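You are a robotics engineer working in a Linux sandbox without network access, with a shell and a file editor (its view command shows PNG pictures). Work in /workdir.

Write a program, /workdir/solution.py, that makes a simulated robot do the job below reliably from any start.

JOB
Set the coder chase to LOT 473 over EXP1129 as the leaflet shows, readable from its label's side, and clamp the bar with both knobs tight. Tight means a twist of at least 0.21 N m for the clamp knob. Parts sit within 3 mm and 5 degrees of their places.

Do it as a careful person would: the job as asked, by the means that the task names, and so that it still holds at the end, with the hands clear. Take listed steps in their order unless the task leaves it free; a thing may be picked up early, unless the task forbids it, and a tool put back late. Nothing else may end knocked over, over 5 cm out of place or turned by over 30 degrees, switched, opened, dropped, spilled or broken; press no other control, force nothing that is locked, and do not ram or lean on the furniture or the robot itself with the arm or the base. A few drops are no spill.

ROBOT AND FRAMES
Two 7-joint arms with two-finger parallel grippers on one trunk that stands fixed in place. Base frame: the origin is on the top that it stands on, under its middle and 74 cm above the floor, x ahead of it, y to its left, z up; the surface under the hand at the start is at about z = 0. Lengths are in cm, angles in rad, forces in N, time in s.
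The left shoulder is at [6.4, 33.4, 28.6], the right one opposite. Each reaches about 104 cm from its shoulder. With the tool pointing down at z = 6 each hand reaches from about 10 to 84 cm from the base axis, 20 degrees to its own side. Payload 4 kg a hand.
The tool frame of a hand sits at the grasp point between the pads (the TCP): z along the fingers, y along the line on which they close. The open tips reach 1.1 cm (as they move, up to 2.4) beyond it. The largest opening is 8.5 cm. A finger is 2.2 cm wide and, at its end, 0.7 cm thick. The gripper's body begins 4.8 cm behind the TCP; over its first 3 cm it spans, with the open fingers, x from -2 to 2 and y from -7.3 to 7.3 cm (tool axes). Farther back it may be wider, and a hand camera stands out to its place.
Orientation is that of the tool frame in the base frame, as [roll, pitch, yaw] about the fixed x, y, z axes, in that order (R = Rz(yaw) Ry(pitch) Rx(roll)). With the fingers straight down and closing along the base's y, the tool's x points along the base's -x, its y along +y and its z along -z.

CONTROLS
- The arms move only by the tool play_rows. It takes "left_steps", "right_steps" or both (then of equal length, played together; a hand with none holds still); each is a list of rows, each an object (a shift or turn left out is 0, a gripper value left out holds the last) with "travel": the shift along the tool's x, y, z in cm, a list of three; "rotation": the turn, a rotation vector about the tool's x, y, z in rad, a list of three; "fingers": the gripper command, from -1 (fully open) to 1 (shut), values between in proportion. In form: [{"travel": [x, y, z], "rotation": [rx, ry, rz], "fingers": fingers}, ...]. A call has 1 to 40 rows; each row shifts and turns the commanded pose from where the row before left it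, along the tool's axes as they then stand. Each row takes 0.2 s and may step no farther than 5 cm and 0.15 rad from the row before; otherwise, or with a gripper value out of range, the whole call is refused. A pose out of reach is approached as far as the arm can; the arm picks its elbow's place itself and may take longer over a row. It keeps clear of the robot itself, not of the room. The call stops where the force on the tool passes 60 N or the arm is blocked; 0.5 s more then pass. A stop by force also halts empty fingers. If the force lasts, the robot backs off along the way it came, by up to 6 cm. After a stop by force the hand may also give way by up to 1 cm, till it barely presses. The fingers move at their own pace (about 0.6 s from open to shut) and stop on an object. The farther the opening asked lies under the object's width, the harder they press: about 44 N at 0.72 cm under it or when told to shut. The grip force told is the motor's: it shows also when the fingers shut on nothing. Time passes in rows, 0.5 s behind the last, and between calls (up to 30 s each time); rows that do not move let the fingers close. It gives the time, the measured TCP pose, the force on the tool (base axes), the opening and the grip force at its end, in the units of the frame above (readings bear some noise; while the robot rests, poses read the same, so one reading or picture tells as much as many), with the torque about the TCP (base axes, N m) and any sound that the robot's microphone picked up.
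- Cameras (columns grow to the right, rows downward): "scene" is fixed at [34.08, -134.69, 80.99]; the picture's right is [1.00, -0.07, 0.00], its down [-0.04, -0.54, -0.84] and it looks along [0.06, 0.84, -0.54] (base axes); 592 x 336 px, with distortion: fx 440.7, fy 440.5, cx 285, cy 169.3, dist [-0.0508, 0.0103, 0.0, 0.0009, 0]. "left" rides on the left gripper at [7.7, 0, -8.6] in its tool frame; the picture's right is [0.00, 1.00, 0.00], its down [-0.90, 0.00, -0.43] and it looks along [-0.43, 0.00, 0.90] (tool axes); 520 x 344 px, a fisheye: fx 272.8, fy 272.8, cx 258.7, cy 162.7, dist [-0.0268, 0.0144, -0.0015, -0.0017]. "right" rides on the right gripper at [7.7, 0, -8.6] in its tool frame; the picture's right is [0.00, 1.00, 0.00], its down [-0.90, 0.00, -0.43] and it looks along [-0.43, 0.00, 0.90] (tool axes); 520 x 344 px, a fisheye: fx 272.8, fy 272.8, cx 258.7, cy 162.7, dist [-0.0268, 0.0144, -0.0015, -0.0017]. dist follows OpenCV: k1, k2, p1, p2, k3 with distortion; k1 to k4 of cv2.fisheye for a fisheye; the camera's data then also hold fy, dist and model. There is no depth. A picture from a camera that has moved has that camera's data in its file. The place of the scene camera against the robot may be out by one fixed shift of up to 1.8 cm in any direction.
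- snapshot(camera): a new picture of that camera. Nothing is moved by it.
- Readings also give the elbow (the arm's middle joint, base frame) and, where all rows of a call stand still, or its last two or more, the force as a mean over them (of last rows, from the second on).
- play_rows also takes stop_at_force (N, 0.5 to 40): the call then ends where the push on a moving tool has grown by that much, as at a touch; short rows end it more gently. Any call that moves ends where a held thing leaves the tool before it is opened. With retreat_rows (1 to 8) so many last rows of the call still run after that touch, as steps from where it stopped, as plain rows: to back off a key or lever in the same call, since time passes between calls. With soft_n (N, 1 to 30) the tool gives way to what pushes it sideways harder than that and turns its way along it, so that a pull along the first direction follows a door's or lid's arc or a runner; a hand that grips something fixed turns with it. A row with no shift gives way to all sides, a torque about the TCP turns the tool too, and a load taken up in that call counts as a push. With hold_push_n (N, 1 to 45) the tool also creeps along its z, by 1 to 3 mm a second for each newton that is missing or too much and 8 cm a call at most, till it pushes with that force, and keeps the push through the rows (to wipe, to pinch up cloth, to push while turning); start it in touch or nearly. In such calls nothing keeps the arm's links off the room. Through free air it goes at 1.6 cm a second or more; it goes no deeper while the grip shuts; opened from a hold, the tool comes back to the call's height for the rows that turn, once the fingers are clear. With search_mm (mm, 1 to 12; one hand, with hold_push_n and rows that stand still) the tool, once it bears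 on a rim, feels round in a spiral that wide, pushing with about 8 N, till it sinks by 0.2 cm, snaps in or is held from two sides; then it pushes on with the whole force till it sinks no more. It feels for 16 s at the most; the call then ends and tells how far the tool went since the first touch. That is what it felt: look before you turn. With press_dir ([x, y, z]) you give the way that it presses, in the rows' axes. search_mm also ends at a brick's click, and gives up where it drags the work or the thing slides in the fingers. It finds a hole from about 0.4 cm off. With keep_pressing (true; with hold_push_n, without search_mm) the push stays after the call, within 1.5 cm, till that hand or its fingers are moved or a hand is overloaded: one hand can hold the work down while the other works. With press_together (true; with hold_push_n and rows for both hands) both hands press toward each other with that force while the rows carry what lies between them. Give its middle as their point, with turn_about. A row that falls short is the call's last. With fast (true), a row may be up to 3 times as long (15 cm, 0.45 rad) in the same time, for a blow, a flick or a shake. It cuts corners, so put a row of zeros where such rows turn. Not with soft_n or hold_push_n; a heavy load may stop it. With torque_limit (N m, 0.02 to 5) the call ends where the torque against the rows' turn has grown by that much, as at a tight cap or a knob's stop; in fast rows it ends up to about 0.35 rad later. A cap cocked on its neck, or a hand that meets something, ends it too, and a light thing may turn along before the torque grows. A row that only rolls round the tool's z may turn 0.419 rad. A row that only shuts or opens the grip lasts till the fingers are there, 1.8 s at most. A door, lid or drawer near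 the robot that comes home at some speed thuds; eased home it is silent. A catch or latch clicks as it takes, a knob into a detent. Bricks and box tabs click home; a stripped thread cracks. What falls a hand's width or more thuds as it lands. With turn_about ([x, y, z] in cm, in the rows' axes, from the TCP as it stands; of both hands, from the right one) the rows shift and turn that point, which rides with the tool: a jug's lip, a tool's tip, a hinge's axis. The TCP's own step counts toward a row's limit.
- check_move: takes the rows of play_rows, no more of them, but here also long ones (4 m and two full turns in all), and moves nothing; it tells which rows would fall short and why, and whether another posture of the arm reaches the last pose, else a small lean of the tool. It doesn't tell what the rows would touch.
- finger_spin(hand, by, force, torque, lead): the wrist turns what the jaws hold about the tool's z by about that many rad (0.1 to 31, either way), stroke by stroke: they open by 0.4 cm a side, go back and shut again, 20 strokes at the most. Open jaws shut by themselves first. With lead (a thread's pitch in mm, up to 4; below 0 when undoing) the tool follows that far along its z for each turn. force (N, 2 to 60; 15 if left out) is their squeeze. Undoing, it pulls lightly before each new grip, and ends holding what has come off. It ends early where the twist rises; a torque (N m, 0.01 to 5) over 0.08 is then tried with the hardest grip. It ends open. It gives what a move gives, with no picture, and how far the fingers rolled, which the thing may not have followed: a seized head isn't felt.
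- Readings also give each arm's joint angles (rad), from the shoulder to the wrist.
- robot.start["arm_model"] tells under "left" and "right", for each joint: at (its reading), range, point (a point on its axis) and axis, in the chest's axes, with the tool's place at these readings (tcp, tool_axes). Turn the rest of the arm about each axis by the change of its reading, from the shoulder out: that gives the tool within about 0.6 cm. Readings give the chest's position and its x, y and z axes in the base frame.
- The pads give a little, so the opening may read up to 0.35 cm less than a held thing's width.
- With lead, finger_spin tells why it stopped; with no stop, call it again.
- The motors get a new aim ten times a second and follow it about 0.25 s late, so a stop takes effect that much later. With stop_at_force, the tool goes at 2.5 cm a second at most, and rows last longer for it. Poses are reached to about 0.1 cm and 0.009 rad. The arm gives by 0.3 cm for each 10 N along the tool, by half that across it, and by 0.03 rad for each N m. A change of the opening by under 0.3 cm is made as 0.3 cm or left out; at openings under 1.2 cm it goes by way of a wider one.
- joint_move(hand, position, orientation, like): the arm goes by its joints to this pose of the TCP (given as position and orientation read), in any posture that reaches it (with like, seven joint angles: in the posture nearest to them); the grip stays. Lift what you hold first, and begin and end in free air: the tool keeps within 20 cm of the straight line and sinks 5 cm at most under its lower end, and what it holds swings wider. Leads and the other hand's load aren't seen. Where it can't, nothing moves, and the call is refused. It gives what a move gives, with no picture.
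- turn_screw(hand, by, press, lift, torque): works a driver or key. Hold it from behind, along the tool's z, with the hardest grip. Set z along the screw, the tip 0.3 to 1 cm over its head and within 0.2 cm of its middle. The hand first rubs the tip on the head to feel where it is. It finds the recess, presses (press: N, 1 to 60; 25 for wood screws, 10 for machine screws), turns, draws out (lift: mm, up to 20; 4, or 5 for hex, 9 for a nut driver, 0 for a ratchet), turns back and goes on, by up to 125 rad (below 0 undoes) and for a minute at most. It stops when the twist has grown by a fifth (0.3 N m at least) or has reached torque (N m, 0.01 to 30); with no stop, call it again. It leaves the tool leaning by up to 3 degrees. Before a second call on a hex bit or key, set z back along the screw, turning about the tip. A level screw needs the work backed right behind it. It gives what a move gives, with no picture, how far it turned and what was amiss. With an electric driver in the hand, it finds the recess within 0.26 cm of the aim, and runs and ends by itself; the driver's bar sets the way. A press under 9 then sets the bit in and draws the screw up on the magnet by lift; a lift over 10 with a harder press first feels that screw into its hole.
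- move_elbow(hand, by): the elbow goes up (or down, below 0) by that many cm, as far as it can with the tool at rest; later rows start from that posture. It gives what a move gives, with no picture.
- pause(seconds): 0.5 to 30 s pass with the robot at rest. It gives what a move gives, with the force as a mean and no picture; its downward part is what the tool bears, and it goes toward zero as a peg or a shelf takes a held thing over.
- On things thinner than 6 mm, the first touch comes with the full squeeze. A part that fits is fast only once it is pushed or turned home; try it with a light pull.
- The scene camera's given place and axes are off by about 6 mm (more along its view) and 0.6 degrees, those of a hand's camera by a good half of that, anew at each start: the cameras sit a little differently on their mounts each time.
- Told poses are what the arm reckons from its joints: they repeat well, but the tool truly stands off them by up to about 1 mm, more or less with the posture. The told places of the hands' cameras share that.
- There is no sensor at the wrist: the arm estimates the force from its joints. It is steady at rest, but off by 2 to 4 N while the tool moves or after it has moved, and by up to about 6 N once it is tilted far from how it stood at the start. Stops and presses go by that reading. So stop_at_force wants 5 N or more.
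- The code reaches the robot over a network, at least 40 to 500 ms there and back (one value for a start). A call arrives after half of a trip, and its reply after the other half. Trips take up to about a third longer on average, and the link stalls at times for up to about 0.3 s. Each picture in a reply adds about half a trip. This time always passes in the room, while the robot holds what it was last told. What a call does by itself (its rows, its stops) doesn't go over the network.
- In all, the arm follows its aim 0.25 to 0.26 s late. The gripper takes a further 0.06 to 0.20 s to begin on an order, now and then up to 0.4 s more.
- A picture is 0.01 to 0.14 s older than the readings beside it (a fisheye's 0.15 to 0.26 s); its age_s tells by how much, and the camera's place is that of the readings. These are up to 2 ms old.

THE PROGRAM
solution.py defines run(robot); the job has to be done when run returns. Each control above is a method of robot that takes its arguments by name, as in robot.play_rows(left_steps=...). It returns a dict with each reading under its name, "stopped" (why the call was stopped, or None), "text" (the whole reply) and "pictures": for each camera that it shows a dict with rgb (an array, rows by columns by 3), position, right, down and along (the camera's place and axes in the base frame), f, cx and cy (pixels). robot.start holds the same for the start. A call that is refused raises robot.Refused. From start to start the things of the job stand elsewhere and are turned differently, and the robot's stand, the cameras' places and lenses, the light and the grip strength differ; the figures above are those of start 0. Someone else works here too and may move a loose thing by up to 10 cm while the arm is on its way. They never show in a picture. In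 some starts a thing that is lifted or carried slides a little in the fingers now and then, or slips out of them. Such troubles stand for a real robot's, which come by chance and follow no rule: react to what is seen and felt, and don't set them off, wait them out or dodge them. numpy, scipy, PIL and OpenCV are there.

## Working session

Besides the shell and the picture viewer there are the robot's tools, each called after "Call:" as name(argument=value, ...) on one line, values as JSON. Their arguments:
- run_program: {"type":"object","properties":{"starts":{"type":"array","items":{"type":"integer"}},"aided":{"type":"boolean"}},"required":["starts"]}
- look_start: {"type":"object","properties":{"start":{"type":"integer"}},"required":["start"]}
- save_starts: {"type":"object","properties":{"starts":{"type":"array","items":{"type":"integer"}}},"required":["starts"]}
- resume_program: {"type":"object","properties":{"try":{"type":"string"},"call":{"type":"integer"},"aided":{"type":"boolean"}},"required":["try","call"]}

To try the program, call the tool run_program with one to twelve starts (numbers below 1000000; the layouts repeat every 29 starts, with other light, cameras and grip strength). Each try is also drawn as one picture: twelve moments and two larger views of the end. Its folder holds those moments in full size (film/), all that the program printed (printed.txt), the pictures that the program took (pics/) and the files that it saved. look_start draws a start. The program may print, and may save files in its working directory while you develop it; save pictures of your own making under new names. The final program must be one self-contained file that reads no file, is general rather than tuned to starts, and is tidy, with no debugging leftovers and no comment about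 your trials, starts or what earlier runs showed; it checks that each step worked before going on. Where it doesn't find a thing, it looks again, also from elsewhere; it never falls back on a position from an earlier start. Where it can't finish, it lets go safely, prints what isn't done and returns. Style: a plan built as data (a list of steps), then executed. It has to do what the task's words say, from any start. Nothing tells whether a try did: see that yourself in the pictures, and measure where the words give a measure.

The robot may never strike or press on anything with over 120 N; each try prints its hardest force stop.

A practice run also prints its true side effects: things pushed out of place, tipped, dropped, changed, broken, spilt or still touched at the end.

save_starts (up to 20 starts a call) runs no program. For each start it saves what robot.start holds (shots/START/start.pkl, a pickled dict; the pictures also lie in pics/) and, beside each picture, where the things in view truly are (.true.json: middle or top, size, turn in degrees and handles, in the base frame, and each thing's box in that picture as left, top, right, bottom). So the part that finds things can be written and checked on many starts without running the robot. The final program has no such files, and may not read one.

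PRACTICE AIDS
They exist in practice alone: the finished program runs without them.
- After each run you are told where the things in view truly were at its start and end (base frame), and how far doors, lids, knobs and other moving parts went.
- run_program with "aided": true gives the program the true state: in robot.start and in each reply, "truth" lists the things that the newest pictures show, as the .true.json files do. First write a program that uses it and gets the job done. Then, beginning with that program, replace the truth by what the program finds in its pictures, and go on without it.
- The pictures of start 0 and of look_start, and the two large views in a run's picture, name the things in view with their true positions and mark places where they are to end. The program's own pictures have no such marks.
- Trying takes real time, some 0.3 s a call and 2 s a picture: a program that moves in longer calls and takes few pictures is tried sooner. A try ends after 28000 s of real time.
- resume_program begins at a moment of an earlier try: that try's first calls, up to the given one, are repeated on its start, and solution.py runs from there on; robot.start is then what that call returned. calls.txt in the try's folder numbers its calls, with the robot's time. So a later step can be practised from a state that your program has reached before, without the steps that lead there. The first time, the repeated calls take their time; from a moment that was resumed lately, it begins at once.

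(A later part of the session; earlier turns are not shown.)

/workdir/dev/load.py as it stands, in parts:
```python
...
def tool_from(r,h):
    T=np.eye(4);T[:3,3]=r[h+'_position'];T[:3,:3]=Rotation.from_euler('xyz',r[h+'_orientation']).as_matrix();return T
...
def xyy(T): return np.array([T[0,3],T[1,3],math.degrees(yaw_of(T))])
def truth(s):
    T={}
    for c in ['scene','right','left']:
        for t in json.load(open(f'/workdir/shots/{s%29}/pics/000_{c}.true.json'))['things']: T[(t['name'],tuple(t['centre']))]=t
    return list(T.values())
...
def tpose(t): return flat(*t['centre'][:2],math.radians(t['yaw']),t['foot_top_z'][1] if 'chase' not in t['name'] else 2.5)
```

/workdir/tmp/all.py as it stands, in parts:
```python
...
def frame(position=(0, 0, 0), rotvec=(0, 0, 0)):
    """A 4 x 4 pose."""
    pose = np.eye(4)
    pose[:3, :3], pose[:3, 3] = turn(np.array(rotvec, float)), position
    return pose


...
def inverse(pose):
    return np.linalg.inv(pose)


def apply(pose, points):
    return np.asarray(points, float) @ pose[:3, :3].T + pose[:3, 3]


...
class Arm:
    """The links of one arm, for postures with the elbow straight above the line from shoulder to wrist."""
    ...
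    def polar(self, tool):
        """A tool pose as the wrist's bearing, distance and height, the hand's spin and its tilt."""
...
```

```bash
cd /workdir/dev; cat p5_parts.py load.py ex3.py; cat ../tmp/m.py
```

```text
# ---------------------------------------------------------------- the parts
# Each part's pose has its origin in the middle of its top face.  The chase's x runs along its rows and its label
# lies toward -y; a block's sign stands upright toward +y.

CHASE_HALF, CHASE_TOP = (12.0, 5.2), 2.5
PITCH, ROW_OFFSET, POCKET_HALF = 2.25, 2.6, (0.8, 1.0)
LABEL_Y, LABEL_HALF = -4.5, (4.5, 0.45)
STUD_X, SHOULDER, STUD_TIP = 10.2, 1.5, 4.2
HEAD_HALF, HEAD_HEIGHT, TYPE_HEIGHT = (1.0, 1.4), 1.5, 3.8
BAR_HALF, BAR_HEIGHT, BAR_HOLE = (11.8, 1.5), 1.0, 0.45
KNOB_RADIUS, KNOB_HEIGHT, KNOB_BORE = 1.6, 1.9, 0.55
POCKETS = [(row, column) for row in (0, 1) for column in range(7)]

# The white signs, as strokes through points (x, y, x, y, ...) on the top face.  F, 5 and 8 are spare type.
UNDERLINE = (-.52, -.9, .52, -.9)
SIGNS = {
    "L": [(-.38, .8, -.38, -.4, .45, -.4)],
    "O": [(0, .82, -.37, .66, -.52, .2, -.37, -.26, 0, -.42, .37, -.26, .52, .2, .37, .66, 0, .82)],
    "T": [(-.48, .8, .48, .8), (0, .8, 0, -.4)],
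    "E": [(.45, .8, -.4, .8, -.4, -.4, .45, -.4), (-.4, .2, .4, .2)],
    "X": [(-.42, .82, .45, -.42), (.42, .82, -.45, -.42)],
    "P": [(-.4, -.4, -.4, .8, .2, .8, .42, .6, .42, .32, .2, .12, -.4, .12)],
    "F": [(.42, .8, -.36, .8, -.36, -.4), (-.36, .16, .38, .16)],
    "1": [(-.32, .56, .02, .8, .02, -.4), (-.34, -.4, .4, -.4)],
    "2": [(-.33, .56, -.2, .78, .15, .8, .33, .6, .26, .3, -.2, -.1, -.36, -.4, .38, -.4)],
    "3": [(-.33, .6, -.15, .8, .15, .8, .32, .6, .2, .3, -.05, .22, .25, .12, .36, -.12, .2, -.4, -.18, -.4, -.36, -.2)],
    "4": [(.22, -.4, .22, .8, -.42, -.1, .45, -.1)],
    "5": [(.32, .8, -.28, .8, -.3, .22, .08, .32, .34, .1, .34, -.2, .12, -.42, -.18, -.4, -.35, -.22)],
    "7": [(-.36, .8, .36, .8, .05, .22, -.1, -.4)],
    "8": [(0, .22, -.3, .42, -.26, .74, 0, .82, .26, .74, .3, .42, 0, .22, -.34, 0, -.3, -.32, 0, -.42, .3, -.32,
           .34, 0, 0, .22)],
    "9": [(.33, .25, 0, .05, -.3, .18, -.35, .55, -.15, .8, .15, .8, .35, .5, .34, -.05, .15, -.38, -.12, -.42,
           -.3, -.25)],
}
STROKE, UNDERLINE_STROKE = 0.13, 0.1


@dataclass(eq=False)
class Part:
    kind: str
    pose: np.ndarray
    sign: str = ""
    trust: float = 0.0
    placed: bool = False

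    def boxes(self):
        """Its shape, in its own axes."""
        own = np.eye(4)
        if self.kind == "type":
            return [box(own, (-HEAD_HALF[0], -HEAD_HALF[1], -HEAD_HEIGHT), (*HEAD_HALF, 0)),
                    box(own, (-0.78, -0.98, -TYPE_HEIGHT), (0.78, 0.98, -HEAD_HEIGHT))]
        if self.kind == "bar":
            return [box(own, (-BAR_HALF[0], -BAR_HALF[1], -BAR_HEIGHT), (*BAR_HALF, 0))]
        if self.kind == "knob":
            return [box(flat(0, 0, yaw), (-1.4, -0.8, -KNOB_HEIGHT), (1.4, 0.8, 0)) for yaw in (0, 1.05, 2.1)]
        return [box(own, (-CHASE_HALF[0], -CHASE_HALF[1], -CHASE_TOP), (*CHASE_HALF, -0.02)),
                *(box(own, (x - 0.6, -0.6, 0), (x + 0.6, 0.6, STUD_TIP)) for x in (-STUD_X, STUD_X))]

    def solids(self):
        return [Box(self.pose @ b.pose, b.half) for b in self.boxes()]

    def balls(self):
        """Balls (x, y, z, radius) in its own axes that cover it while it is carried."""
        if self.kind == "type":
            return np.array([(0, 0, -0.8, 1.7), (0, 0, -2.7, 1.2)])
        if self.kind == "bar":
            return np.array([(x, y, -0.5, 0.8) for x in span(11.2, 1.4) for y in (-0.9, 0.9)])
        return np.array([(0.7 * math.cos(a), 0.7 * math.sin(a), -0.95, 1.0) for a in span(2.4, 1.2)])


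def pocket_place(pocket):
    """Where a block's top is when it sits in that pocket, in the chase's axes; row 0 is the upper line."""
    row, column = pocket
    return frame(((column - 3) * PITCH, ROW_OFFSET * (1 - 2 * row), HEAD_HEIGHT))


# ---------------------------------------------------------------- finding the parts

FACE = lattice(span(1.6, 0.05), span(1.6, 0.05))


def stroke_cover(stroke, half_width):
    points = np.reshape(stroke, (-1, 2))
    distance = np.min([rod((*a, 0), (*b, 0), half_width).distance(FACE) for a, b in zip(points, points[1:])], axis=0)
    return np.clip(0.5 - distance / 0.05, 0, 1)


SIGN_IMAGES = {sign: np.max([stroke_cover(s, STROKE) for s in strokes] + [stroke_cover(UNDERLINE, UNDERLINE_STROKE)],
                            axis=0).astype(np.float32) for sign, strokes in SIGNS.items()}


def normalised(rows):
    rows = rows - rows.mean(axis=-1, keepdims=True)
    return rows / (np.linalg.norm(rows, axis=-1, keepdims=True) + 1e-6)


def sign_bank():
    """Every sign at every 10 degrees, as rows to be compared with a round patch."""
    disc = np.linalg.norm(FACE[::2, ::2], axis=-1) < 1.32
    names, rows = [], []
    for (sign, image), degrees in itertools.product(SIGN_IMAGES.items(), range(0, 360, 10)):
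        turned = cv2.warpAffine(blur(image, 2.6), cv2.getRotationMatrix2D((32, 32), -degrees, 1), image.shape)
        names.append((sign, math.radians(degrees)))
        rows.append(turned[::2, ::2][disc])
    return disc, names, normalised(np.array(rows))


def fit_sign(picture, pose, sign, spread, also=()):
    """The pose near the given one at which the sign best matches the picture, and how well it does (up to 1)."""
    spread = np.array(spread, float)
    used = within(FACE[..., 0], FACE[..., 1], HEAD_HALF[0] - 0.15, HEAD_HALF[1] - 0.2) > 0.5
    used &= np.indices(used.shape).sum(axis=0) % 2 == 0
    seen = picture.sees(apply(pose, FACE[used]), also)
    if seen.mean() < 0.6:
        return pose, 0.0
    points, green = FACE[used][seen], np.ascontiguousarray(picture.rgb[..., 1])
    pixel = np.linalg.norm(pose[:3, 3] - picture.eye) / picture.focal[0] / 0.05
    wanted = normalised(blur(SIGN_IMAGES[sign], 0.6 + 0.85 * pixel)[used][seen])

    def shown(values):
        pixels = picture.project(apply(nudged(pose, values * spread), points))
        return normalised(map_coordinates(green, pixels.T[::-1], order=1, mode="nearest"))

    values = least_squares(lambda v: np.concatenate([v, 60 * (shown(v) - wanted)]), np.zeros(6), max_nfev=25).x
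    return nudged(pose, values * spread), float(shown(values) @ wanted)


def read_block(picture, spot, bank):
    """The standing block whose sign shows at about that spot."""
    disc, names, rows = bank
    patch = picture.at(picture.rgb[..., 1].copy(), lattice(span(2.4, 0.1), span(2.4, 0.1)) + spot)
    strokes = cv2.morphologyEx(patch, cv2.MORPH_TOPHAT, cv2.getStructuringElement(cv2.MORPH_ELLIPSE, (9, 9)))
    windows = np.lib.stride_tricks.sliding_window_view(strokes[3:-3, 3:-3], disc.shape)
    scores = normalised(windows[..., disc]) @ rows.T
    red = np.median(picture.at(picture.blue, lattice(span(0.8, 0.1), span(0.8, 0.1)) + spot)) < -0.5
    scores[..., [sign.isalpha() != red for sign, _ in names]] = -1
    tried, best = [], Part("type", frame(spot))
    for index in np.argsort(-scores.max(axis=(0, 1)))[:40]:
        sign, yaw = names[index]
        row, column = np.unravel_index(scores[..., index].argmax(), scores.shape[:2])
        if len(tried) == 4 or scores[row, column, index] < 0.5:
            break
        if not any(sign == s and abs(wrap(yaw - y)) < 0.6 for s, y in tried):
            tried.append((sign, yaw))
            start = flat(spot[0] + 0.1 * (column - 5), spot[1] + 0.1 * (row - 5), yaw, spot[2])
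            pose, match = fit_sign(picture, start, sign, (0.3, 0.3, 0, 0, 0, 0.2))
            if match > best.trust:
                best = Part("type", pose, sign, match)
    return best


def area_in_view(picture, z, step, reach=42):
    """A lattice at that height round the point below the camera."""
    return lattice(span(reach, step) + picture.eye[0], span(reach, step) + picture.eye[1], z)


def peaks(values, points, least, gap):
    """The points at which the values are highest within the gap, best first."""
    size = 2 * round(gap / (points[0, 1, 0] - points[0, 0, 0])) + 1
    top = (values >= cv2.dilate(values, np.ones((size, size), np.uint8))) & (values > least)
    return points[top][np.argsort(-values[top])]


def find_blocks(picture, bank):
    """The standing blocks that a picture shows: thin white strokes on a face that is dark in green."""
    points = area_in_view(picture, TYPE_HEIGHT, 0.15, min(42, 1.4 * picture.eye[2]))
    light = picture.at(picture.light, points)
    ground = cv2.morphologyEx(light, cv2.MORPH_OPEN, cv2.getStructuringElement(cv2.MORPH_ELLIPSE, (7, 7)))
    strokes = blur((light - ground) * (ground < -0.3), 4.0) * (picture.sharpness(points) > 4.0)
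    spots = peaks(strokes, points, 0.1, 1.2)
    found = []
    for spot in spots[picture.sees(spots)][:60] if len(spots) else ():
        if picture.sees(spot + lattice((-1.2, 1.2), (-1.2, 1.2))).all():
            found.append(read_block(picture, spot, bank))
    return [block for block in found if block.trust > 0.8]


def chase_outlines(filled):
    pockets = [side for pocket in POCKETS if pocket not in filled
               for side in rectangle(*pocket_place(pocket)[:2, 3], 0, *POCKET_HALF)]
    return [Outline.of("light", pockets, 0.4, 0.06), Outline.of("blue", rectangle(0, 0, 0, *CHASE_HALF), 0.8, 0.025, rim=True),
            Outline.of("blue", rectangle(0, LABEL_Y, 0, *LABEL_HALF, 0.15), 0.6, 0.04, -1)]


def find_chase(pictures, filled):
    """The chase by its two rows of dark pockets or heads on a grey plate; its label tells which way round it is."""
    points = REACHED + CHASE_TOP * UP

    def dark(picture):
        return np.clip(picture.at(blur(picture.light, 9) - picture.light, points), -0.3, 0.3)

    def grey(picture):
        return np.abs(picture.at(picture.blue, points) + 0.3) < 0.18

    def plate(x, y, yaw):
        rows, top = within(x, np.abs(y) - ROW_OFFSET, 3.5 * PITCH, POCKET_HALF[1]), within(x, y, *CHASE_HALF)
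        around = within(x, y, CHASE_HALF[0] + 1.5, CHASE_HALF[1] + 1.5)
        return 4 * (rows - top * rows.sum() / top.sum()), 0.5 * (2 * top - around - rows)
    plate.radius = 15.5

    layers = [mosaic(pictures, points, feature)[0] for feature in (dark, grey)]
    score, pose = best_matches(layers, plate, points, np.radians(np.arange(0, 180, 2)))[0]
    label = lattice(span(LABEL_HALF[0], 0.2), span(0.8, 0.2) + LABEL_Y)
    ways = [raised(pose, CHASE_TOP) @ flat(0, 0, yaw) for yaw in (0, math.pi)]
    blues = [mosaic(pictures, apply(way, label), lambda p: p.at(p.blue, apply(way, label)) > 0.12)[0].mean()
             for way in ways]
    return ways[int(np.argmax(blues))], score, blues


BAR_OUTLINES = [Outline.of("blue", rectangle(0, 0, 0, *BAR_HALF), 0.7, 0.02, rim=True),
                Outline.of("light", circle(-STUD_X, 0, 0, BAR_HOLE) + circle(STUD_X, 0, 0, BAR_HOLE), 1, 0.05)]


def find_bar(pictures, also):
    """The bar: a grey strip of its size on the blue top."""
    points = REACHED + BAR_HEIGHT * UP

    def grey(picture):
        return 2.0 * ((np.abs(picture.at(picture.blue, points) + 0.3) < 0.18) & (picture.at(picture.light, points) > -0.5)) - 1

    def strip(x, y, yaw):
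        return [2 * within(x, y, *BAR_HALF) - within(x, y, BAR_HALF[0] + 1.5, BAR_HALF[1] + 1.3)]
    strip.radius = 14

    layer = mosaic(pictures, points, grey, also)[0]
    score, pose = best_matches([layer], strip, points, np.radians(np.arange(0, 180, 2)))[0]
    return raised(pose, BAR_HEIGHT), score


KNOB_OUTLINES = [Outline.of("blue", circle(0, 0, 0, KNOB_BORE, 24), 1, 0.05)]


def find_knobs(picture, also):
    """The knobs that a picture shows: round spots of a deeper blue than the bench's."""
    points = area_in_view(picture, KNOB_HEIGHT - 0.4, 0.2, min(42, 1.4 * picture.eye[2]))
    deep = picture.at(picture.blue, points) > 0.25
    spots = peaks(blur(deep, 4.0) * (picture.sharpness(points) > 3.5), points, 0.45, 2.0)
    return [Part("knob", frame((*spot[:2], KNOB_HEIGHT)), trust=float(picture.sharpness(spot))) for spot in spots
            if picture.sees(spot + lattice((-1, 1), (-1, 1)), also).all()]


import sys,pickle,glob,json,time
src=''.join(open(f).read() for f in sorted(glob.glob('/workdir/dev/p[0-9]*.py')))
exec(compile(src,'/workdir/tmp/all.py','exec')); open('/workdir/tmp/all.py','w').write(src)
np.set_printoptions(precision=2,suppress=True,linewidth=170)
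def tool_from(r,h):
    T=np.eye(4);T[:3,3]=r[h+'_position'];T[:3,:3]=Rotation.from_euler('xyz',r[h+'_orientation']).as_matrix();return T
def mkpic(c,data,r,arms):
    bl=list(MAST)
    for h,A in arms.items():
        T=tool_from(r,h)
        if h==c: bl+=A.solids(T,np.array(r[h+'_elbow']))[:3]+finger_boxes(T,r[h+'_gripper_width'])
        else: bl+=A.solids(T,np.array(r[h+'_elbow']))+finger_boxes(T,r[h+'_gripper_width'])+[rod(apply(T,(0,0,-13)),apply(T,(7,0,-13)),5)]
    p=Picture(data,bl);p.name=c;return p
def start_pics(st):
    arms={h:Arm(h,st) for h in('left','right')}
    return [mkpic(c,d,st,arms) for c,d in st['pictures'].items()]
def run_pics(path):
    K=pickle.load(open(path,'rb'));st=K['start'];arms={h:Arm(h,st) for h in('left','right')}
    return start_pics(st),[mkpic(p[0],p[1],p[2],arms) for p in K['pics']]
def xyy(T): return np.array([T[0,3],T[1,3],math.degrees(yaw_of(T))])
def truth(s):
    T={}
    for c in ['scene','right','left']:
        for t in json.load(open(f'/workdir/shots/{s%29}/pics/000_{c}.true.json'))['things']: T[(t['name'],tuple(t['centre']))]=t
    return list(T.values())
def draw(p,pts,s=2,col=(0,255,255),im=None):
    if im is None: im=cv2.resize(p.rgb[...,::-1].astype(np.uint8),None,fx=s,fy=s,interpolation=cv2.INTER_CUBIC)
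    uv=p.project(np.asarray(pts,float).reshape(-1,3))
    for u in uv[p.inside(uv)]: cv2.circle(im,(int(round((u[0]+.5)*s-.5)),int(round((u[1]+.5)*s-.5))),1,col,-1)
    return im
NAMES={'letter l':'L','letter o':'O','letter t':'T','four':'4','seven':'7','three':'3','letter e':'E','letter x':'X','letter p':'P','one':'1','two':'2','nine':'9'}
def tname(t): return NAMES.get(t['name'].replace(' type block',''),t['name'].split()[-1])
def tpose(t): return flat(*t['centre'][:2],math.radians(t['yaw']),t['foot_top_z'][1] if 'chase' not in t['name'] else 2.5)
import pickle,time
def run(robot):
    S={'r':robot.start}; keep={'start':robot.start,'pics':[]}
    arms={h:Arm(h,robot.start) for h in ('left','right')}
    def tool(h):
        r=S['r'];T=np.eye(4);T[:3,3]=r[h+'_position'];T[:3,:3]=Rotation.from_euler('xyz',r[h+'_orientation']).as_matrix();return T
    def follow(h,tools):
        rows=[];cur=tool(h);i=0
        while i<len(tools)-1:
            j=i+1
            while j+1<len(tools):
                d,a=apart(cur,tools[j+1])
                if d>4.5 or a>.145: break
                j+=1
            d,a=apart(cur,tools[j]);n=max(1,math.ceil(a/.145))
            for k in range(n):
                nx=between(cur,tools[j],1/(n-k));st=inverse(cur)@nx
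                rows.append({'travel':st[:3,3].tolist(),'rotation':turn_vector(st[:3,:3]).tolist()});cur=nx
            i=j
        for i in range(0,len(rows),40): S['r']=robot.play_rows(**{h+'_steps':rows[i:i+40]})
    def go(h,pol):
        A=arms[h];T=A.sweep(A.polar(tool(h)),np.array(pol));follow(h,T)
        q=A.posture(T[-1:])[0][0]
        log.append((h,np.round(apart(tool(h),T[-1]),3),np.round(q-S['r'][h+'_joint angles'],2),S['r']['stopped']))
    def snap(c):
        r=robot.snapshot(camera=c);keep['pics'].append((c,r['pictures'][c],{k:v for k,v in S['r'].items() if k not in('pictures','text','arm_model')},{k:v for k,v in r.items() if k not in('pictures','text')}))
    log=[]
    for h in arms:
        p=arms[h].polar(tool(h));p[1]=33;p[2]=36+30.95-28.6;p[3]=np.clip(p[3],-2.7,2.7);go(h,p)
    snap('scene')
    for h in arms:
        p=arms[h].polar(tool(h));s=np.sign(p[3])
        for k in range(3):
            if k: p[3]-=s*1.9;go(h,p)
            snap(h)
    keep['log']=log
    pickle.dump(keep,open('ex3.pkl','wb'))
exec(open('/workdir/dev/load.py').read())
bank=sign_bank()
for s in (1,14,16,17):
    a,b=run_pics(f'runs/007_start{s}/ex3.pkl');P=a+b;T=truth(s)
    L,sc=find_leaflet(P);tr=find_trays(P)
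    for p in P: p.blockers+=leaflet_solids(L)
    t=time.time();W=find_wall(P,L);print('==',s,round(sc,2),'wall',xyy(inverse(L)@W),xyy(W)[2],len(tr))
    C,sc,bl=find_chase(P,[]);print('chase',xyy(inverse(tpose(T[0]))@C),sc,bl,round(time.time()-t,1))
    also=Part('chase',C).solids()+[box(x,(-7.5,-5.3,0),(7.5,5.3,2.4)) for x in tr]
    B,sc=find_bar(P,also);print('bar',xyy(inverse(tpose(T[14]))@B),sc,round(time.time()-t,1))
    H=[p for p in P if p.name!='scene']
    print('knobs',[(k.pose[:2,3].round(1).tolist()) for p in H for k in find_knobs(p,also)],T[15]['centre'])
    good={};bad=[]
    for p in H:
        for k in find_blocks(p,bank):
            d=[np.linalg.norm(tpose(x)[:2,3]-k.pose[:2,3]) for x in T];x=T[int(np.argmin(d))];e=xyy(inverse(tpose(x))@k.pose)
            if min(d)<2 and tname(x)==k.sign and abs(e[2])<15: good.setdefault(k.sign,[]).append(round(k.trust,2))
            else: bad.append((k.sign,tname(x) if min(d)<2 else '-',round(e[2]),round(k.trust,2),round(float(p.sharpness(k.pose[:3,3])),1)))
    print(good,'\n  bad',bad,round(time.time()-t,1))
```

```bash
cd /workdir; ls runs/004_start2 runs/004_start2/pics; cat dev/ex1.py; python3 -c "
import json
t=json.load(open('shots/2/pics/000_scene.true.json'))
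for x in t['things']: print({k:v for k,v in x.items() if k!='box'})
" | cut -c1-260
```

```text
runs/004_start2:
calls.txt
ex1.pkl
film
film.png
pics
printed.txt
solution.py

runs/004_start2/pics:
000_left.json
000_left.png
000_right.json
000_right.png
000_scene.json
000_scene.png
004_right.json
004_right.png
006_right.json
006_right.png
008_right.json
008_right.png
010_right.json
010_right.png
012_right.json
012_right.png
015_right.json
015_right.png
017_right.json
017_right.png
022_right.json
022_right.png
024_right.json
024_right.png
026_right.json
026_right.png
028_right.json
028_right.png
031_right.json
031_right.png
033_right.json
033_right.png
035_right.json
035_right.png
def run(robot):
    S={'r':robot.start}; keep={}
    def go(hand,p,R,fingers=None):
        p0,R0=pose_of(S['r'],hand)
        rows=rows_between(p0,R0,np.array(p,float),R,fingers=fingers)
        t=time.time()
        for i in range(0,len(rows),40):
            S['r']=robot.play_rows(**{hand+'_steps':rows[i:i+40]})
        p1,R1=pose_of(S['r'],hand)
        print('go',hand,np.round(p,1),'err',np.round(p1-p,2),np.round(Rot.from_matrix(R.T@R1).as_rotvec(),3),S['r']['stopped'],S['r']['time'],list(S['r']['pictures']),round(time.time()-t,1),S['r'][hand+'_joint angles'])
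    def snap(name,hand):
        r=robot.snapshot(camera=hand); keep[name]=r['pictures'][hand]; keep[name]['reply']={k:v for k,v in r.items() if k!='pictures'}
    go('left',[25,30,38],down(math.pi))
    print(S['r']['text'])
    u=np.array([.727,-.687,0]);v=np.array([.687,.727,0]);z=np.array([0,0,1.])
    c0=np.array([51.8,-9.3,0]); up=v*.42+z*.907; n=-v*.907+z*.42
    for i,(a,b,d) in enumerate([(0,15,33),(-12,21,19),(0,21,19),(12,21,19),(12,9,19),(0,9,19),(-12,9,19)]):
        t=c0+a*u+b*up
        m=n+0.35*z; m/=np.linalg.norm(m)
        p,R=tool_for_cam(t+m*d,t,z)
        go('right',p,R); snap('leaf%d'%i,'right')
    ch=np.array([38.7,-26.4,2.0])
    go('right',[38,-28,25],down(math.radians(225)))
    for i,(off,tg) in enumerate([([-8,-8,24],[0,0,0]),([-3,-3,20],[0,0,0]),([-14,-12,13],[0,0,0]),([-3,-18,13],[5,-8,0])]):
        p,R=tool_for_cam(ch+off,ch+tg,z if i>1 else v)
        go('right',p,R); snap('chase%d'%i,'right')
    b=np.array([37.6,-58.9,2.])
    for i,off in enumerate([[-14,-4,11],[-4,-14,11],[-3,-3,18]]):
        p,R=tool_for_cam(b+off,b,z)
        go('right',p,R); snap('block%d'%i,'right')
    pickle.dump(keep,open('ex1.pkl','wb'))
{'name': 'coder chase', 'centre': [38.7, -26.4, 3.4], 'size': [24.0, 10.4, 6.7], 'yaw': -54.0, 'tilt': 0, 'foot_top_z': [0.0, 6.7]}
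{'name': 'letter l type block', 'centre': [66.8, -39.7, 1.9], 'size': [2.0, 2.8, 3.8], 'yaw': 143.0, 'tilt': 0, 'foot_top_z': [0.0, 3.8]}
{'name': 'letter o type block', 'centre': [57.2, -21.6, 1.9], 'size': [2.0, 2.8, 3.8], 'yaw': -26.0, 'tilt': 0, 'foot_top_z': [0.0, 3.8]}
{'name': 'letter t type block', 'centre': [40.9, -48.6, 1.9], 'size': [2.0, 2.8, 3.8], 'yaw': -77.0, 'tilt': 0, 'foot_top_z': [0.0, 3.8]}
{'name': 'four type block', 'centre': [24.8, -33.5, 1.9], 'size': [2.0, 2.8, 3.8], 'yaw': 18.0, 'tilt': 0, 'foot_top_z': [0.0, 3.8]}
{'name': 'seven type block', 'centre': [35.2, -39.3, 1.9], 'size': [2.0, 2.8, 3.8], 'yaw': 176.0, 'tilt': 0, 'foot_top_z': [0.0, 3.8]}
{'name': 'three type block', 'centre': [5.7, -19.2, 1.9], 'size': [2.0, 2.8, 3.8], 'yaw': 28.0, 'tilt': 0, 'foot_top_z': [0.0, 3.8]}
{'name': 'letter e type block', 'centre': [63.3, -36.4, 1.9], 'size': [2.0, 2.8, 3.8], 'yaw': -44.0, 'tilt': 0, 'foot_top_z': [0.0, 3.8]}
{'name': 'letter x type block', 'centre': [20.4, -38.6, 1.9], 'size': [2.0, 2.8, 3.8], 'yaw': -51.0, 'tilt': 0, 'foot_top_z': [0.0, 3.8]}
{'name': 'letter p type block', 'centre': [64.6, -28.1, 1.9], 'size': [2.0, 2.8, 3.8], 'yaw': -110.0, 'tilt': 0, 'foot_top_z': [0.0, 3.8]}
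{'name': 'one type block', 'centre': [48.3, -11.7, 1.9], 'size': [2.0, 2.8, 3.8], 'yaw': -50.0, 'tilt': 0, 'foot_top_z': [0.0, 3.8]}
{'name': 'one type block', 'centre': [49.8, -55.5, 1.9], 'size': [2.0, 2.8, 3.8], 'yaw': 151.0, 'tilt': 0, 'foot_top_z': [0.0, 3.8]}
{'name': 'two type block', 'centre': [26.2, 0.1, 1.9], 'size': [2.0, 2.8, 3.8], 'yaw': -161.0, 'tilt': 0, 'foot_top_z': [0.0, 3.8]}
{'name': 'nine type block', 'centre': [37.6, -58.9, 1.9], 'size': [2.0, 2.8, 3.8], 'yaw': -66.0, 'tilt': 0, 'foot_top_z': [0.0, 3.8]}
{'name': 'clamp bar', 'centre': [46.9, -19.0, 0.5], 'size': [23.6, 3.0, 1.0], 'yaw': -46.0, 'tilt': 0, 'foot_top_z': [0.0, 1.0]}
{'name': 'clamp knob', 'centre': [38.2, -4.9, 1.0], 'size': [3.1, 3.0, 1.9], 'yaw': -69.0, 'tilt': 0, 'foot_top_z': [0.0, 1.9]}
```

View /workdir/start0/pics/000_scene.png

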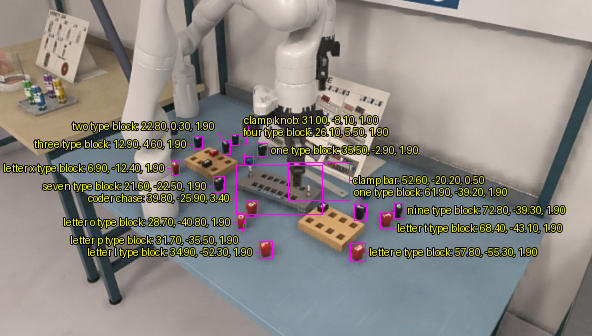

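```bash
cd /workdir; python3 -c "
import cv2,numpy as np
f=lambda n:cv2.resize(cv2.imread(f'runs/004_start2/pics/{n}_right.png'),None,fx=1.6,fy=1.6,interpolation=cv2.INTER_CUBIC)
cv2.imwrite('tmp/a.png',np.vstack([np.hstack([f('024'),f('026')]),np.hstack([f('031'),f('004')])]))"
```

```text
(no output)
```

View /workdir/tmp/a.png

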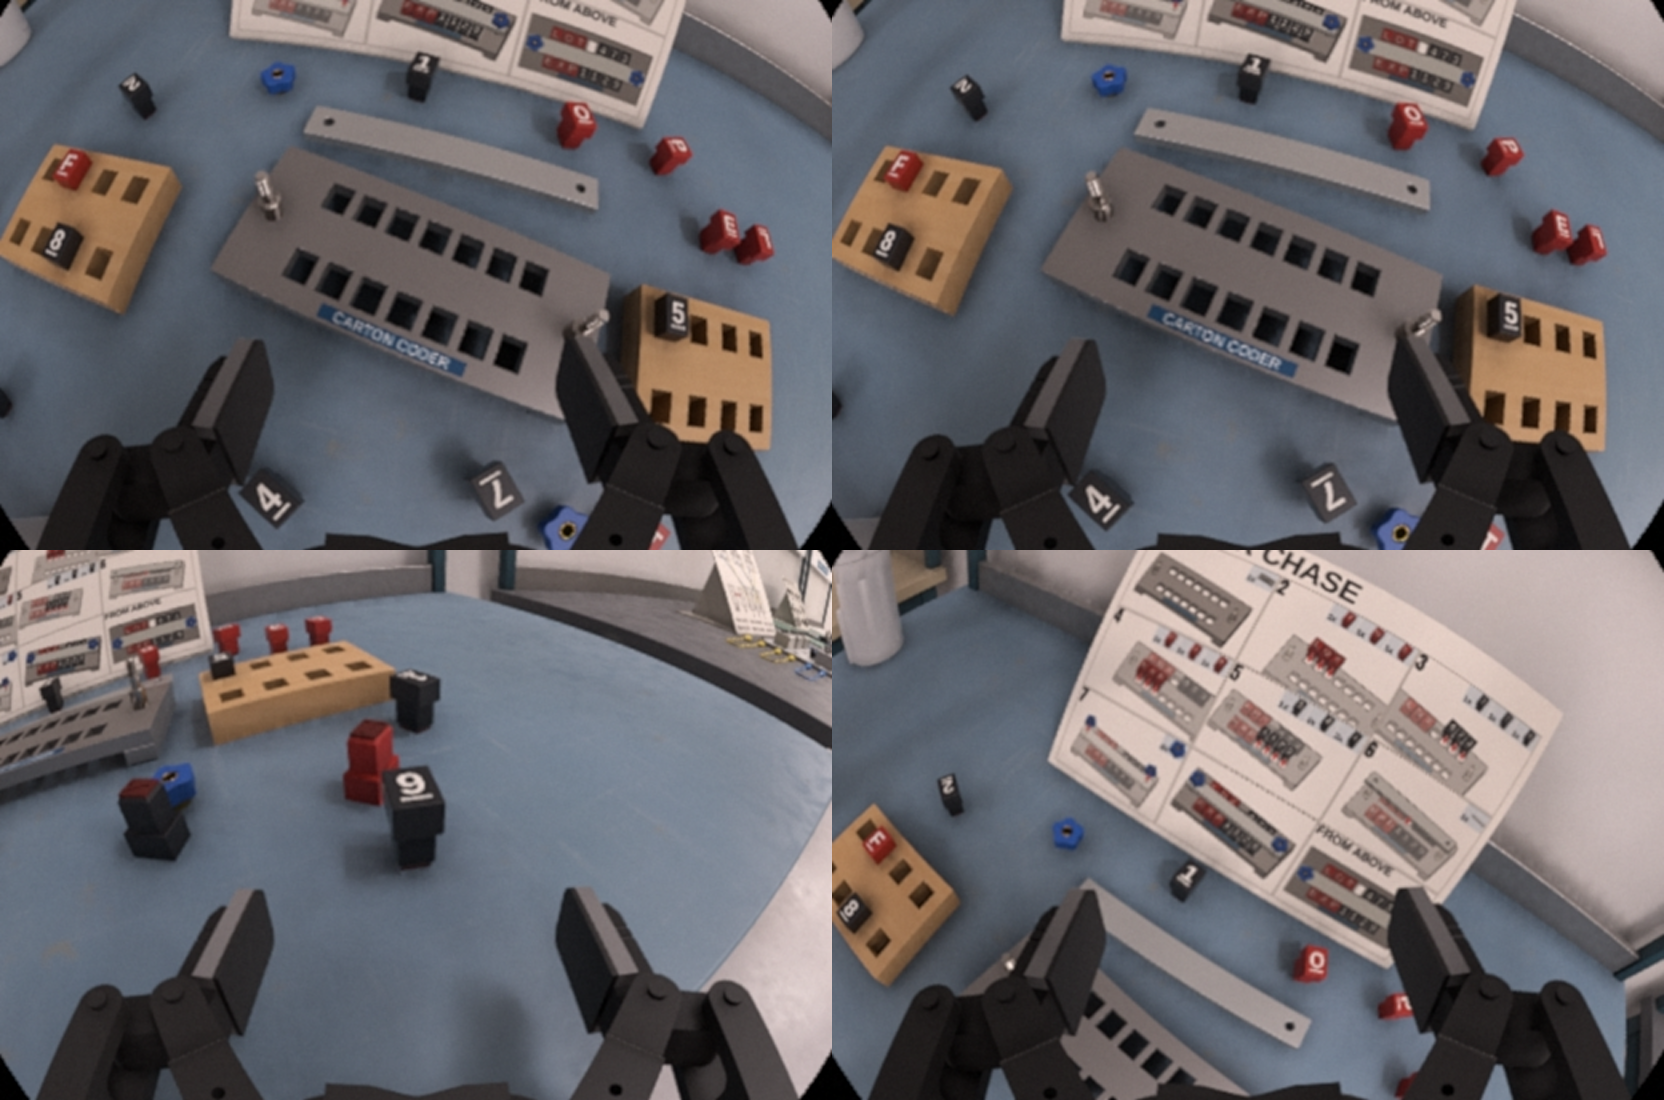

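```bash
cd /workdir; cat > tmp/m.py <<'E'
exec(open('/workdir/dev/load.py').read())
R=pickle.load(open('tmp/rooms.pkl','rb'))
print(type(R),R[0] if not isinstance(R,dict) else list(R.items())[0])
st=pickle.load(open('shots/0/start.pkl','rb'));A=Arm('left',st);print(A.limits.T,A.shoulder,A.upper,A.fore,A.hand)
print({k:v for k,v in st['pictures']['left'].items() if k!='rgb'})
for s in range(29):
    st=pickle.load(open(f'shots/{s}/start.pkl','rb'));arms={h:Arm(h,st) for h in('left','right')}
    L=R[s][0];T=truth(s);C=[t for t in T if 'chase' in t['name']][0]
    W=L@frame((0,19,0))
    print(s,'chase',xyy(tpose(C)).round(0),'inleaf',xyy(inverse(L)@tpose(C)).round(0),'wall to bases',[round(-apply(inverse(W),a.shoulder)[1]) for a in arms.values()],'start r',[a.polar(tool_from(st,h))[[0,1,3]].round(1).tolist() for h,a in arms.items()])
E
python3 tmp/m.py
```

```text
<class 'dict'> (0, (array([[  0.74,   0.68,   0.  ,  50.7 ],
       [ -0.68,   0.74,   0.  , -10.06],
       [  0.  ,   0.  ,   1.  ,   0.  ],
       [  0.  ,   0.  ,   0.  ,   1.  ]]), [array([[ -0.72,  -0.69,   0.  ,  52.5 ],
       [  0.69,  -0.72,   0.  , -43.5 ],
       [  0.  ,   0.  ,   1.  ,   0.  ],
       [  0.  ,   0.  ,   0.  ,   1.  ]]), array([[  0.44,  -0.9 ,   0.  ,  21.  ],
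       [  0.9 ,   0.44,   0.  , -10.  ],
       [  0.  ,   0.  ,   1.  ,   0.  ],
       [  0.  ,   0.  ,   0.  ,   1.  ]])]))
[[-3.05 -2.2  -3.05  0.03 -3.05 -2.04 -3.05]
 [ 3.05  2.2   3.05  2.53  3.05  2.04  3.05]] [ 5.99 33.01 28.58] 42.07859874471146 31.438065243341796 30.950158452417398
{'position': array([45.96, -8.05, 37.37]), 'right': array([-0.,  1.,  0.]), 'down': array([ 0.9 , -0.  ,  0.43]), 'along': array([ 0.43,  0.  , -0.9 ]), 'f': 272.8, 'cx': 258.7, 'cy': 162.7, 'fy': 272.8, 'dist': array([-0.03,  0.01, -0.  , -0.  ]), 'model': 'fisheye', 'age_s': 0.209}
0 chase [ 40. -26. -35.] inleaf [  3. -19.   8.] wall to bases [18, 66] start r [[-0.7, 63.0, -2.4], [-0.7, 45.5, -2.4]]
1 chase [ 22.   1. -90.] inleaf [ -4. -22.   7.] wall to bases [61, 53] start r [[-0.5, 54.2, -2.7], [0.1, 40.9, 3.0]]
2 chase [ 39. -26. -54.] inleaf [  3. -21.  -9.] wall to bases [20, 67] start r [[-0.9, 50.6, -2.2], [-0.4, 37.7, -2.7]]
3 chase [ 36. -26. -45.] inleaf [  1. -22.   5.] wall to bases [26, 68] start r [[-0.8, 45.8, -2.3], [-0.3, 37.0, -2.8]]
4 chase [ 36. -28. -54.] inleaf [ -2. -23.  -9.] wall to bases [20, 67] start r [[-0.7, 63.3, -2.4], [-0.3, 40.3, -2.8]]
5 chase [ 29. -32. -12.] inleaf [ -1. -30.  38.] wall to bases [25, 67] start r [[-0.9, 49.7, -2.2], [-0.4, 44.8, -2.8]]
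6 chase [ 36. -26. -45.] inleaf [  5. -22.   4.] wall to bases [24, 68] start r [[-0.9, 49.7, -2.2], [-0.4, 42.2, -2.8]]
7 chase [ 36. -27. -46.] inleaf [  1. -23.  -1.] wall to bases [22, 68] start r [[-0.7, 61.2, -2.5], [-0.3, 39.0, -2.8]]
8 chase [ 36. -26. -45.] inleaf [ -4. -21.   1.] wall to bases [20, 66] start r [[-0.9, 48.9, -2.3], [-0.5, 45.2, -2.6]]
9 chase [ 21.   4. -91.] inleaf [  5. -24.  -1.] wall to bases [59, 58] start r [[0.4, 47.0, 2.7], [0.8, 45.9, 2.3]]
10 chase [ 31. -30. 167.] inleaf [   6.  -29. -149.] wall to bases [20, 68] start r [[-0.7, 62.1, -2.5], [-0.4, 41.3, -2.8]]
11 chase [ 34. -26. -48.] inleaf [  0. -23.  -4.] wall to bases [19, 67] start r [[-0.8, 47.0, -2.3], [-0.4, 37.7, -2.7]]
12 chase [ 21.   1. -91.] inleaf [ -6. -24.  -3.] wall to bases [56, 58] start r [[-0.3, 45.9, -2.9], [0.2, 43.1, 3.0]]
13 chase [ 28. -25. -46.] inleaf [ -8. -19.  -2.] wall to bases [13, 60] start r [[-0.6, 59.6, -2.5], [-0.7, 46.7, -2.5]]
14 chase [  28.  -33. -105.] inleaf [  9. -32. -57.] wall to bases [23, 68] start r [[-0.9, 48.0, -2.3], [-0.6, 47.3, -2.6]]
15 chase [ 36. -26. -45.] inleaf [  5. -23.   6.] wall to bases [27, 69] start r [[-0.6, 58.6, -2.5], [-0.5, 34.0, -2.7]]
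16 chase [  30.   28. -135.] inleaf [  6. -24.   1.] wall to bases [63, 16] start r [[0.4, 36.2, 2.8], [0.8, 47.0, 2.3]]
17 chase [ 36. -28. -56.] inleaf [  4. -24.  -9.] wall to bases [23, 68] start r [[-0.7, 53.5, -2.4], [-0.4, 42.8, -2.7]]
18 chase [27. 33. 51.] inleaf [  -1.  -29. -174.] wall to bases [63, 16] start r [[0.7, 45.5, 2.5], [0.9, 49.3, 2.3]]
19 chase [ 37. -23. -48.] inleaf [  4. -19.  -3.] wall to bases [21, 67] start r [[-0.8, 56.6, -2.3], [-0.6, 48.9, -2.5]]
20 chase [ 36. -26. -45.] inleaf [ -1. -24.  -2.] wall to bases [20, 68] start r [[-0.8, 45.7, -2.3], [-0.6, 34.2, -2.5]]
21 chase [  33.   29. -133.] inleaf [ -4. -20.   5.] wall to bases [61, 12] start r [[0.7, 46.9, 2.5], [0.8, 57.4, 2.3]]
22 chase [ 36. -27. -47.] inleaf [ -5. -22.  -2.] wall to bases [20, 67] start r [[-0.9, 49.4, -2.3], [-0.6, 47.8, -2.5]]
23 chase [ 36. -25. -43.] inleaf [ -6. -20.   0.] wall to bases [18, 66] start r [[-0.9, 47.8, -2.3], [-0.5, 45.8, -2.7]]
24 chase [14.  3. 86.] inleaf [ -6. -30. 174.] wall to bases [56, 58] start r [[0.1, 35.4, 3.1], [0.8, 43.8, 2.4]]
25 chase [ 33. -26. -45.] inleaf [ -9. -23.  -2.] wall to bases [18, 66] start r [[-0.6, 59.2, -2.5], [-0.5, 40.5, -2.6]]
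26 chase [ 35. -26. -44.] inleaf [  1. -23.  -3.] wall to bases [16, 66] start r [[-0.7, 60.7, -2.5], [-0.6, 48.2, -2.6]]
27 chase [ 36. -25. -47.] inleaf [  4. -21.   1.] wall to bases [23, 68] start r [[-0.9, 48.9, -2.3], [-0.3, 37.3, -2.8]]
28 chase [  28.   25. -136.] inleaf [  6. -22.  -1.] wall to bases [62, 16] start r [[0.6, 44.1, 2.6], [0.8, 57.1, 2.3]]
```

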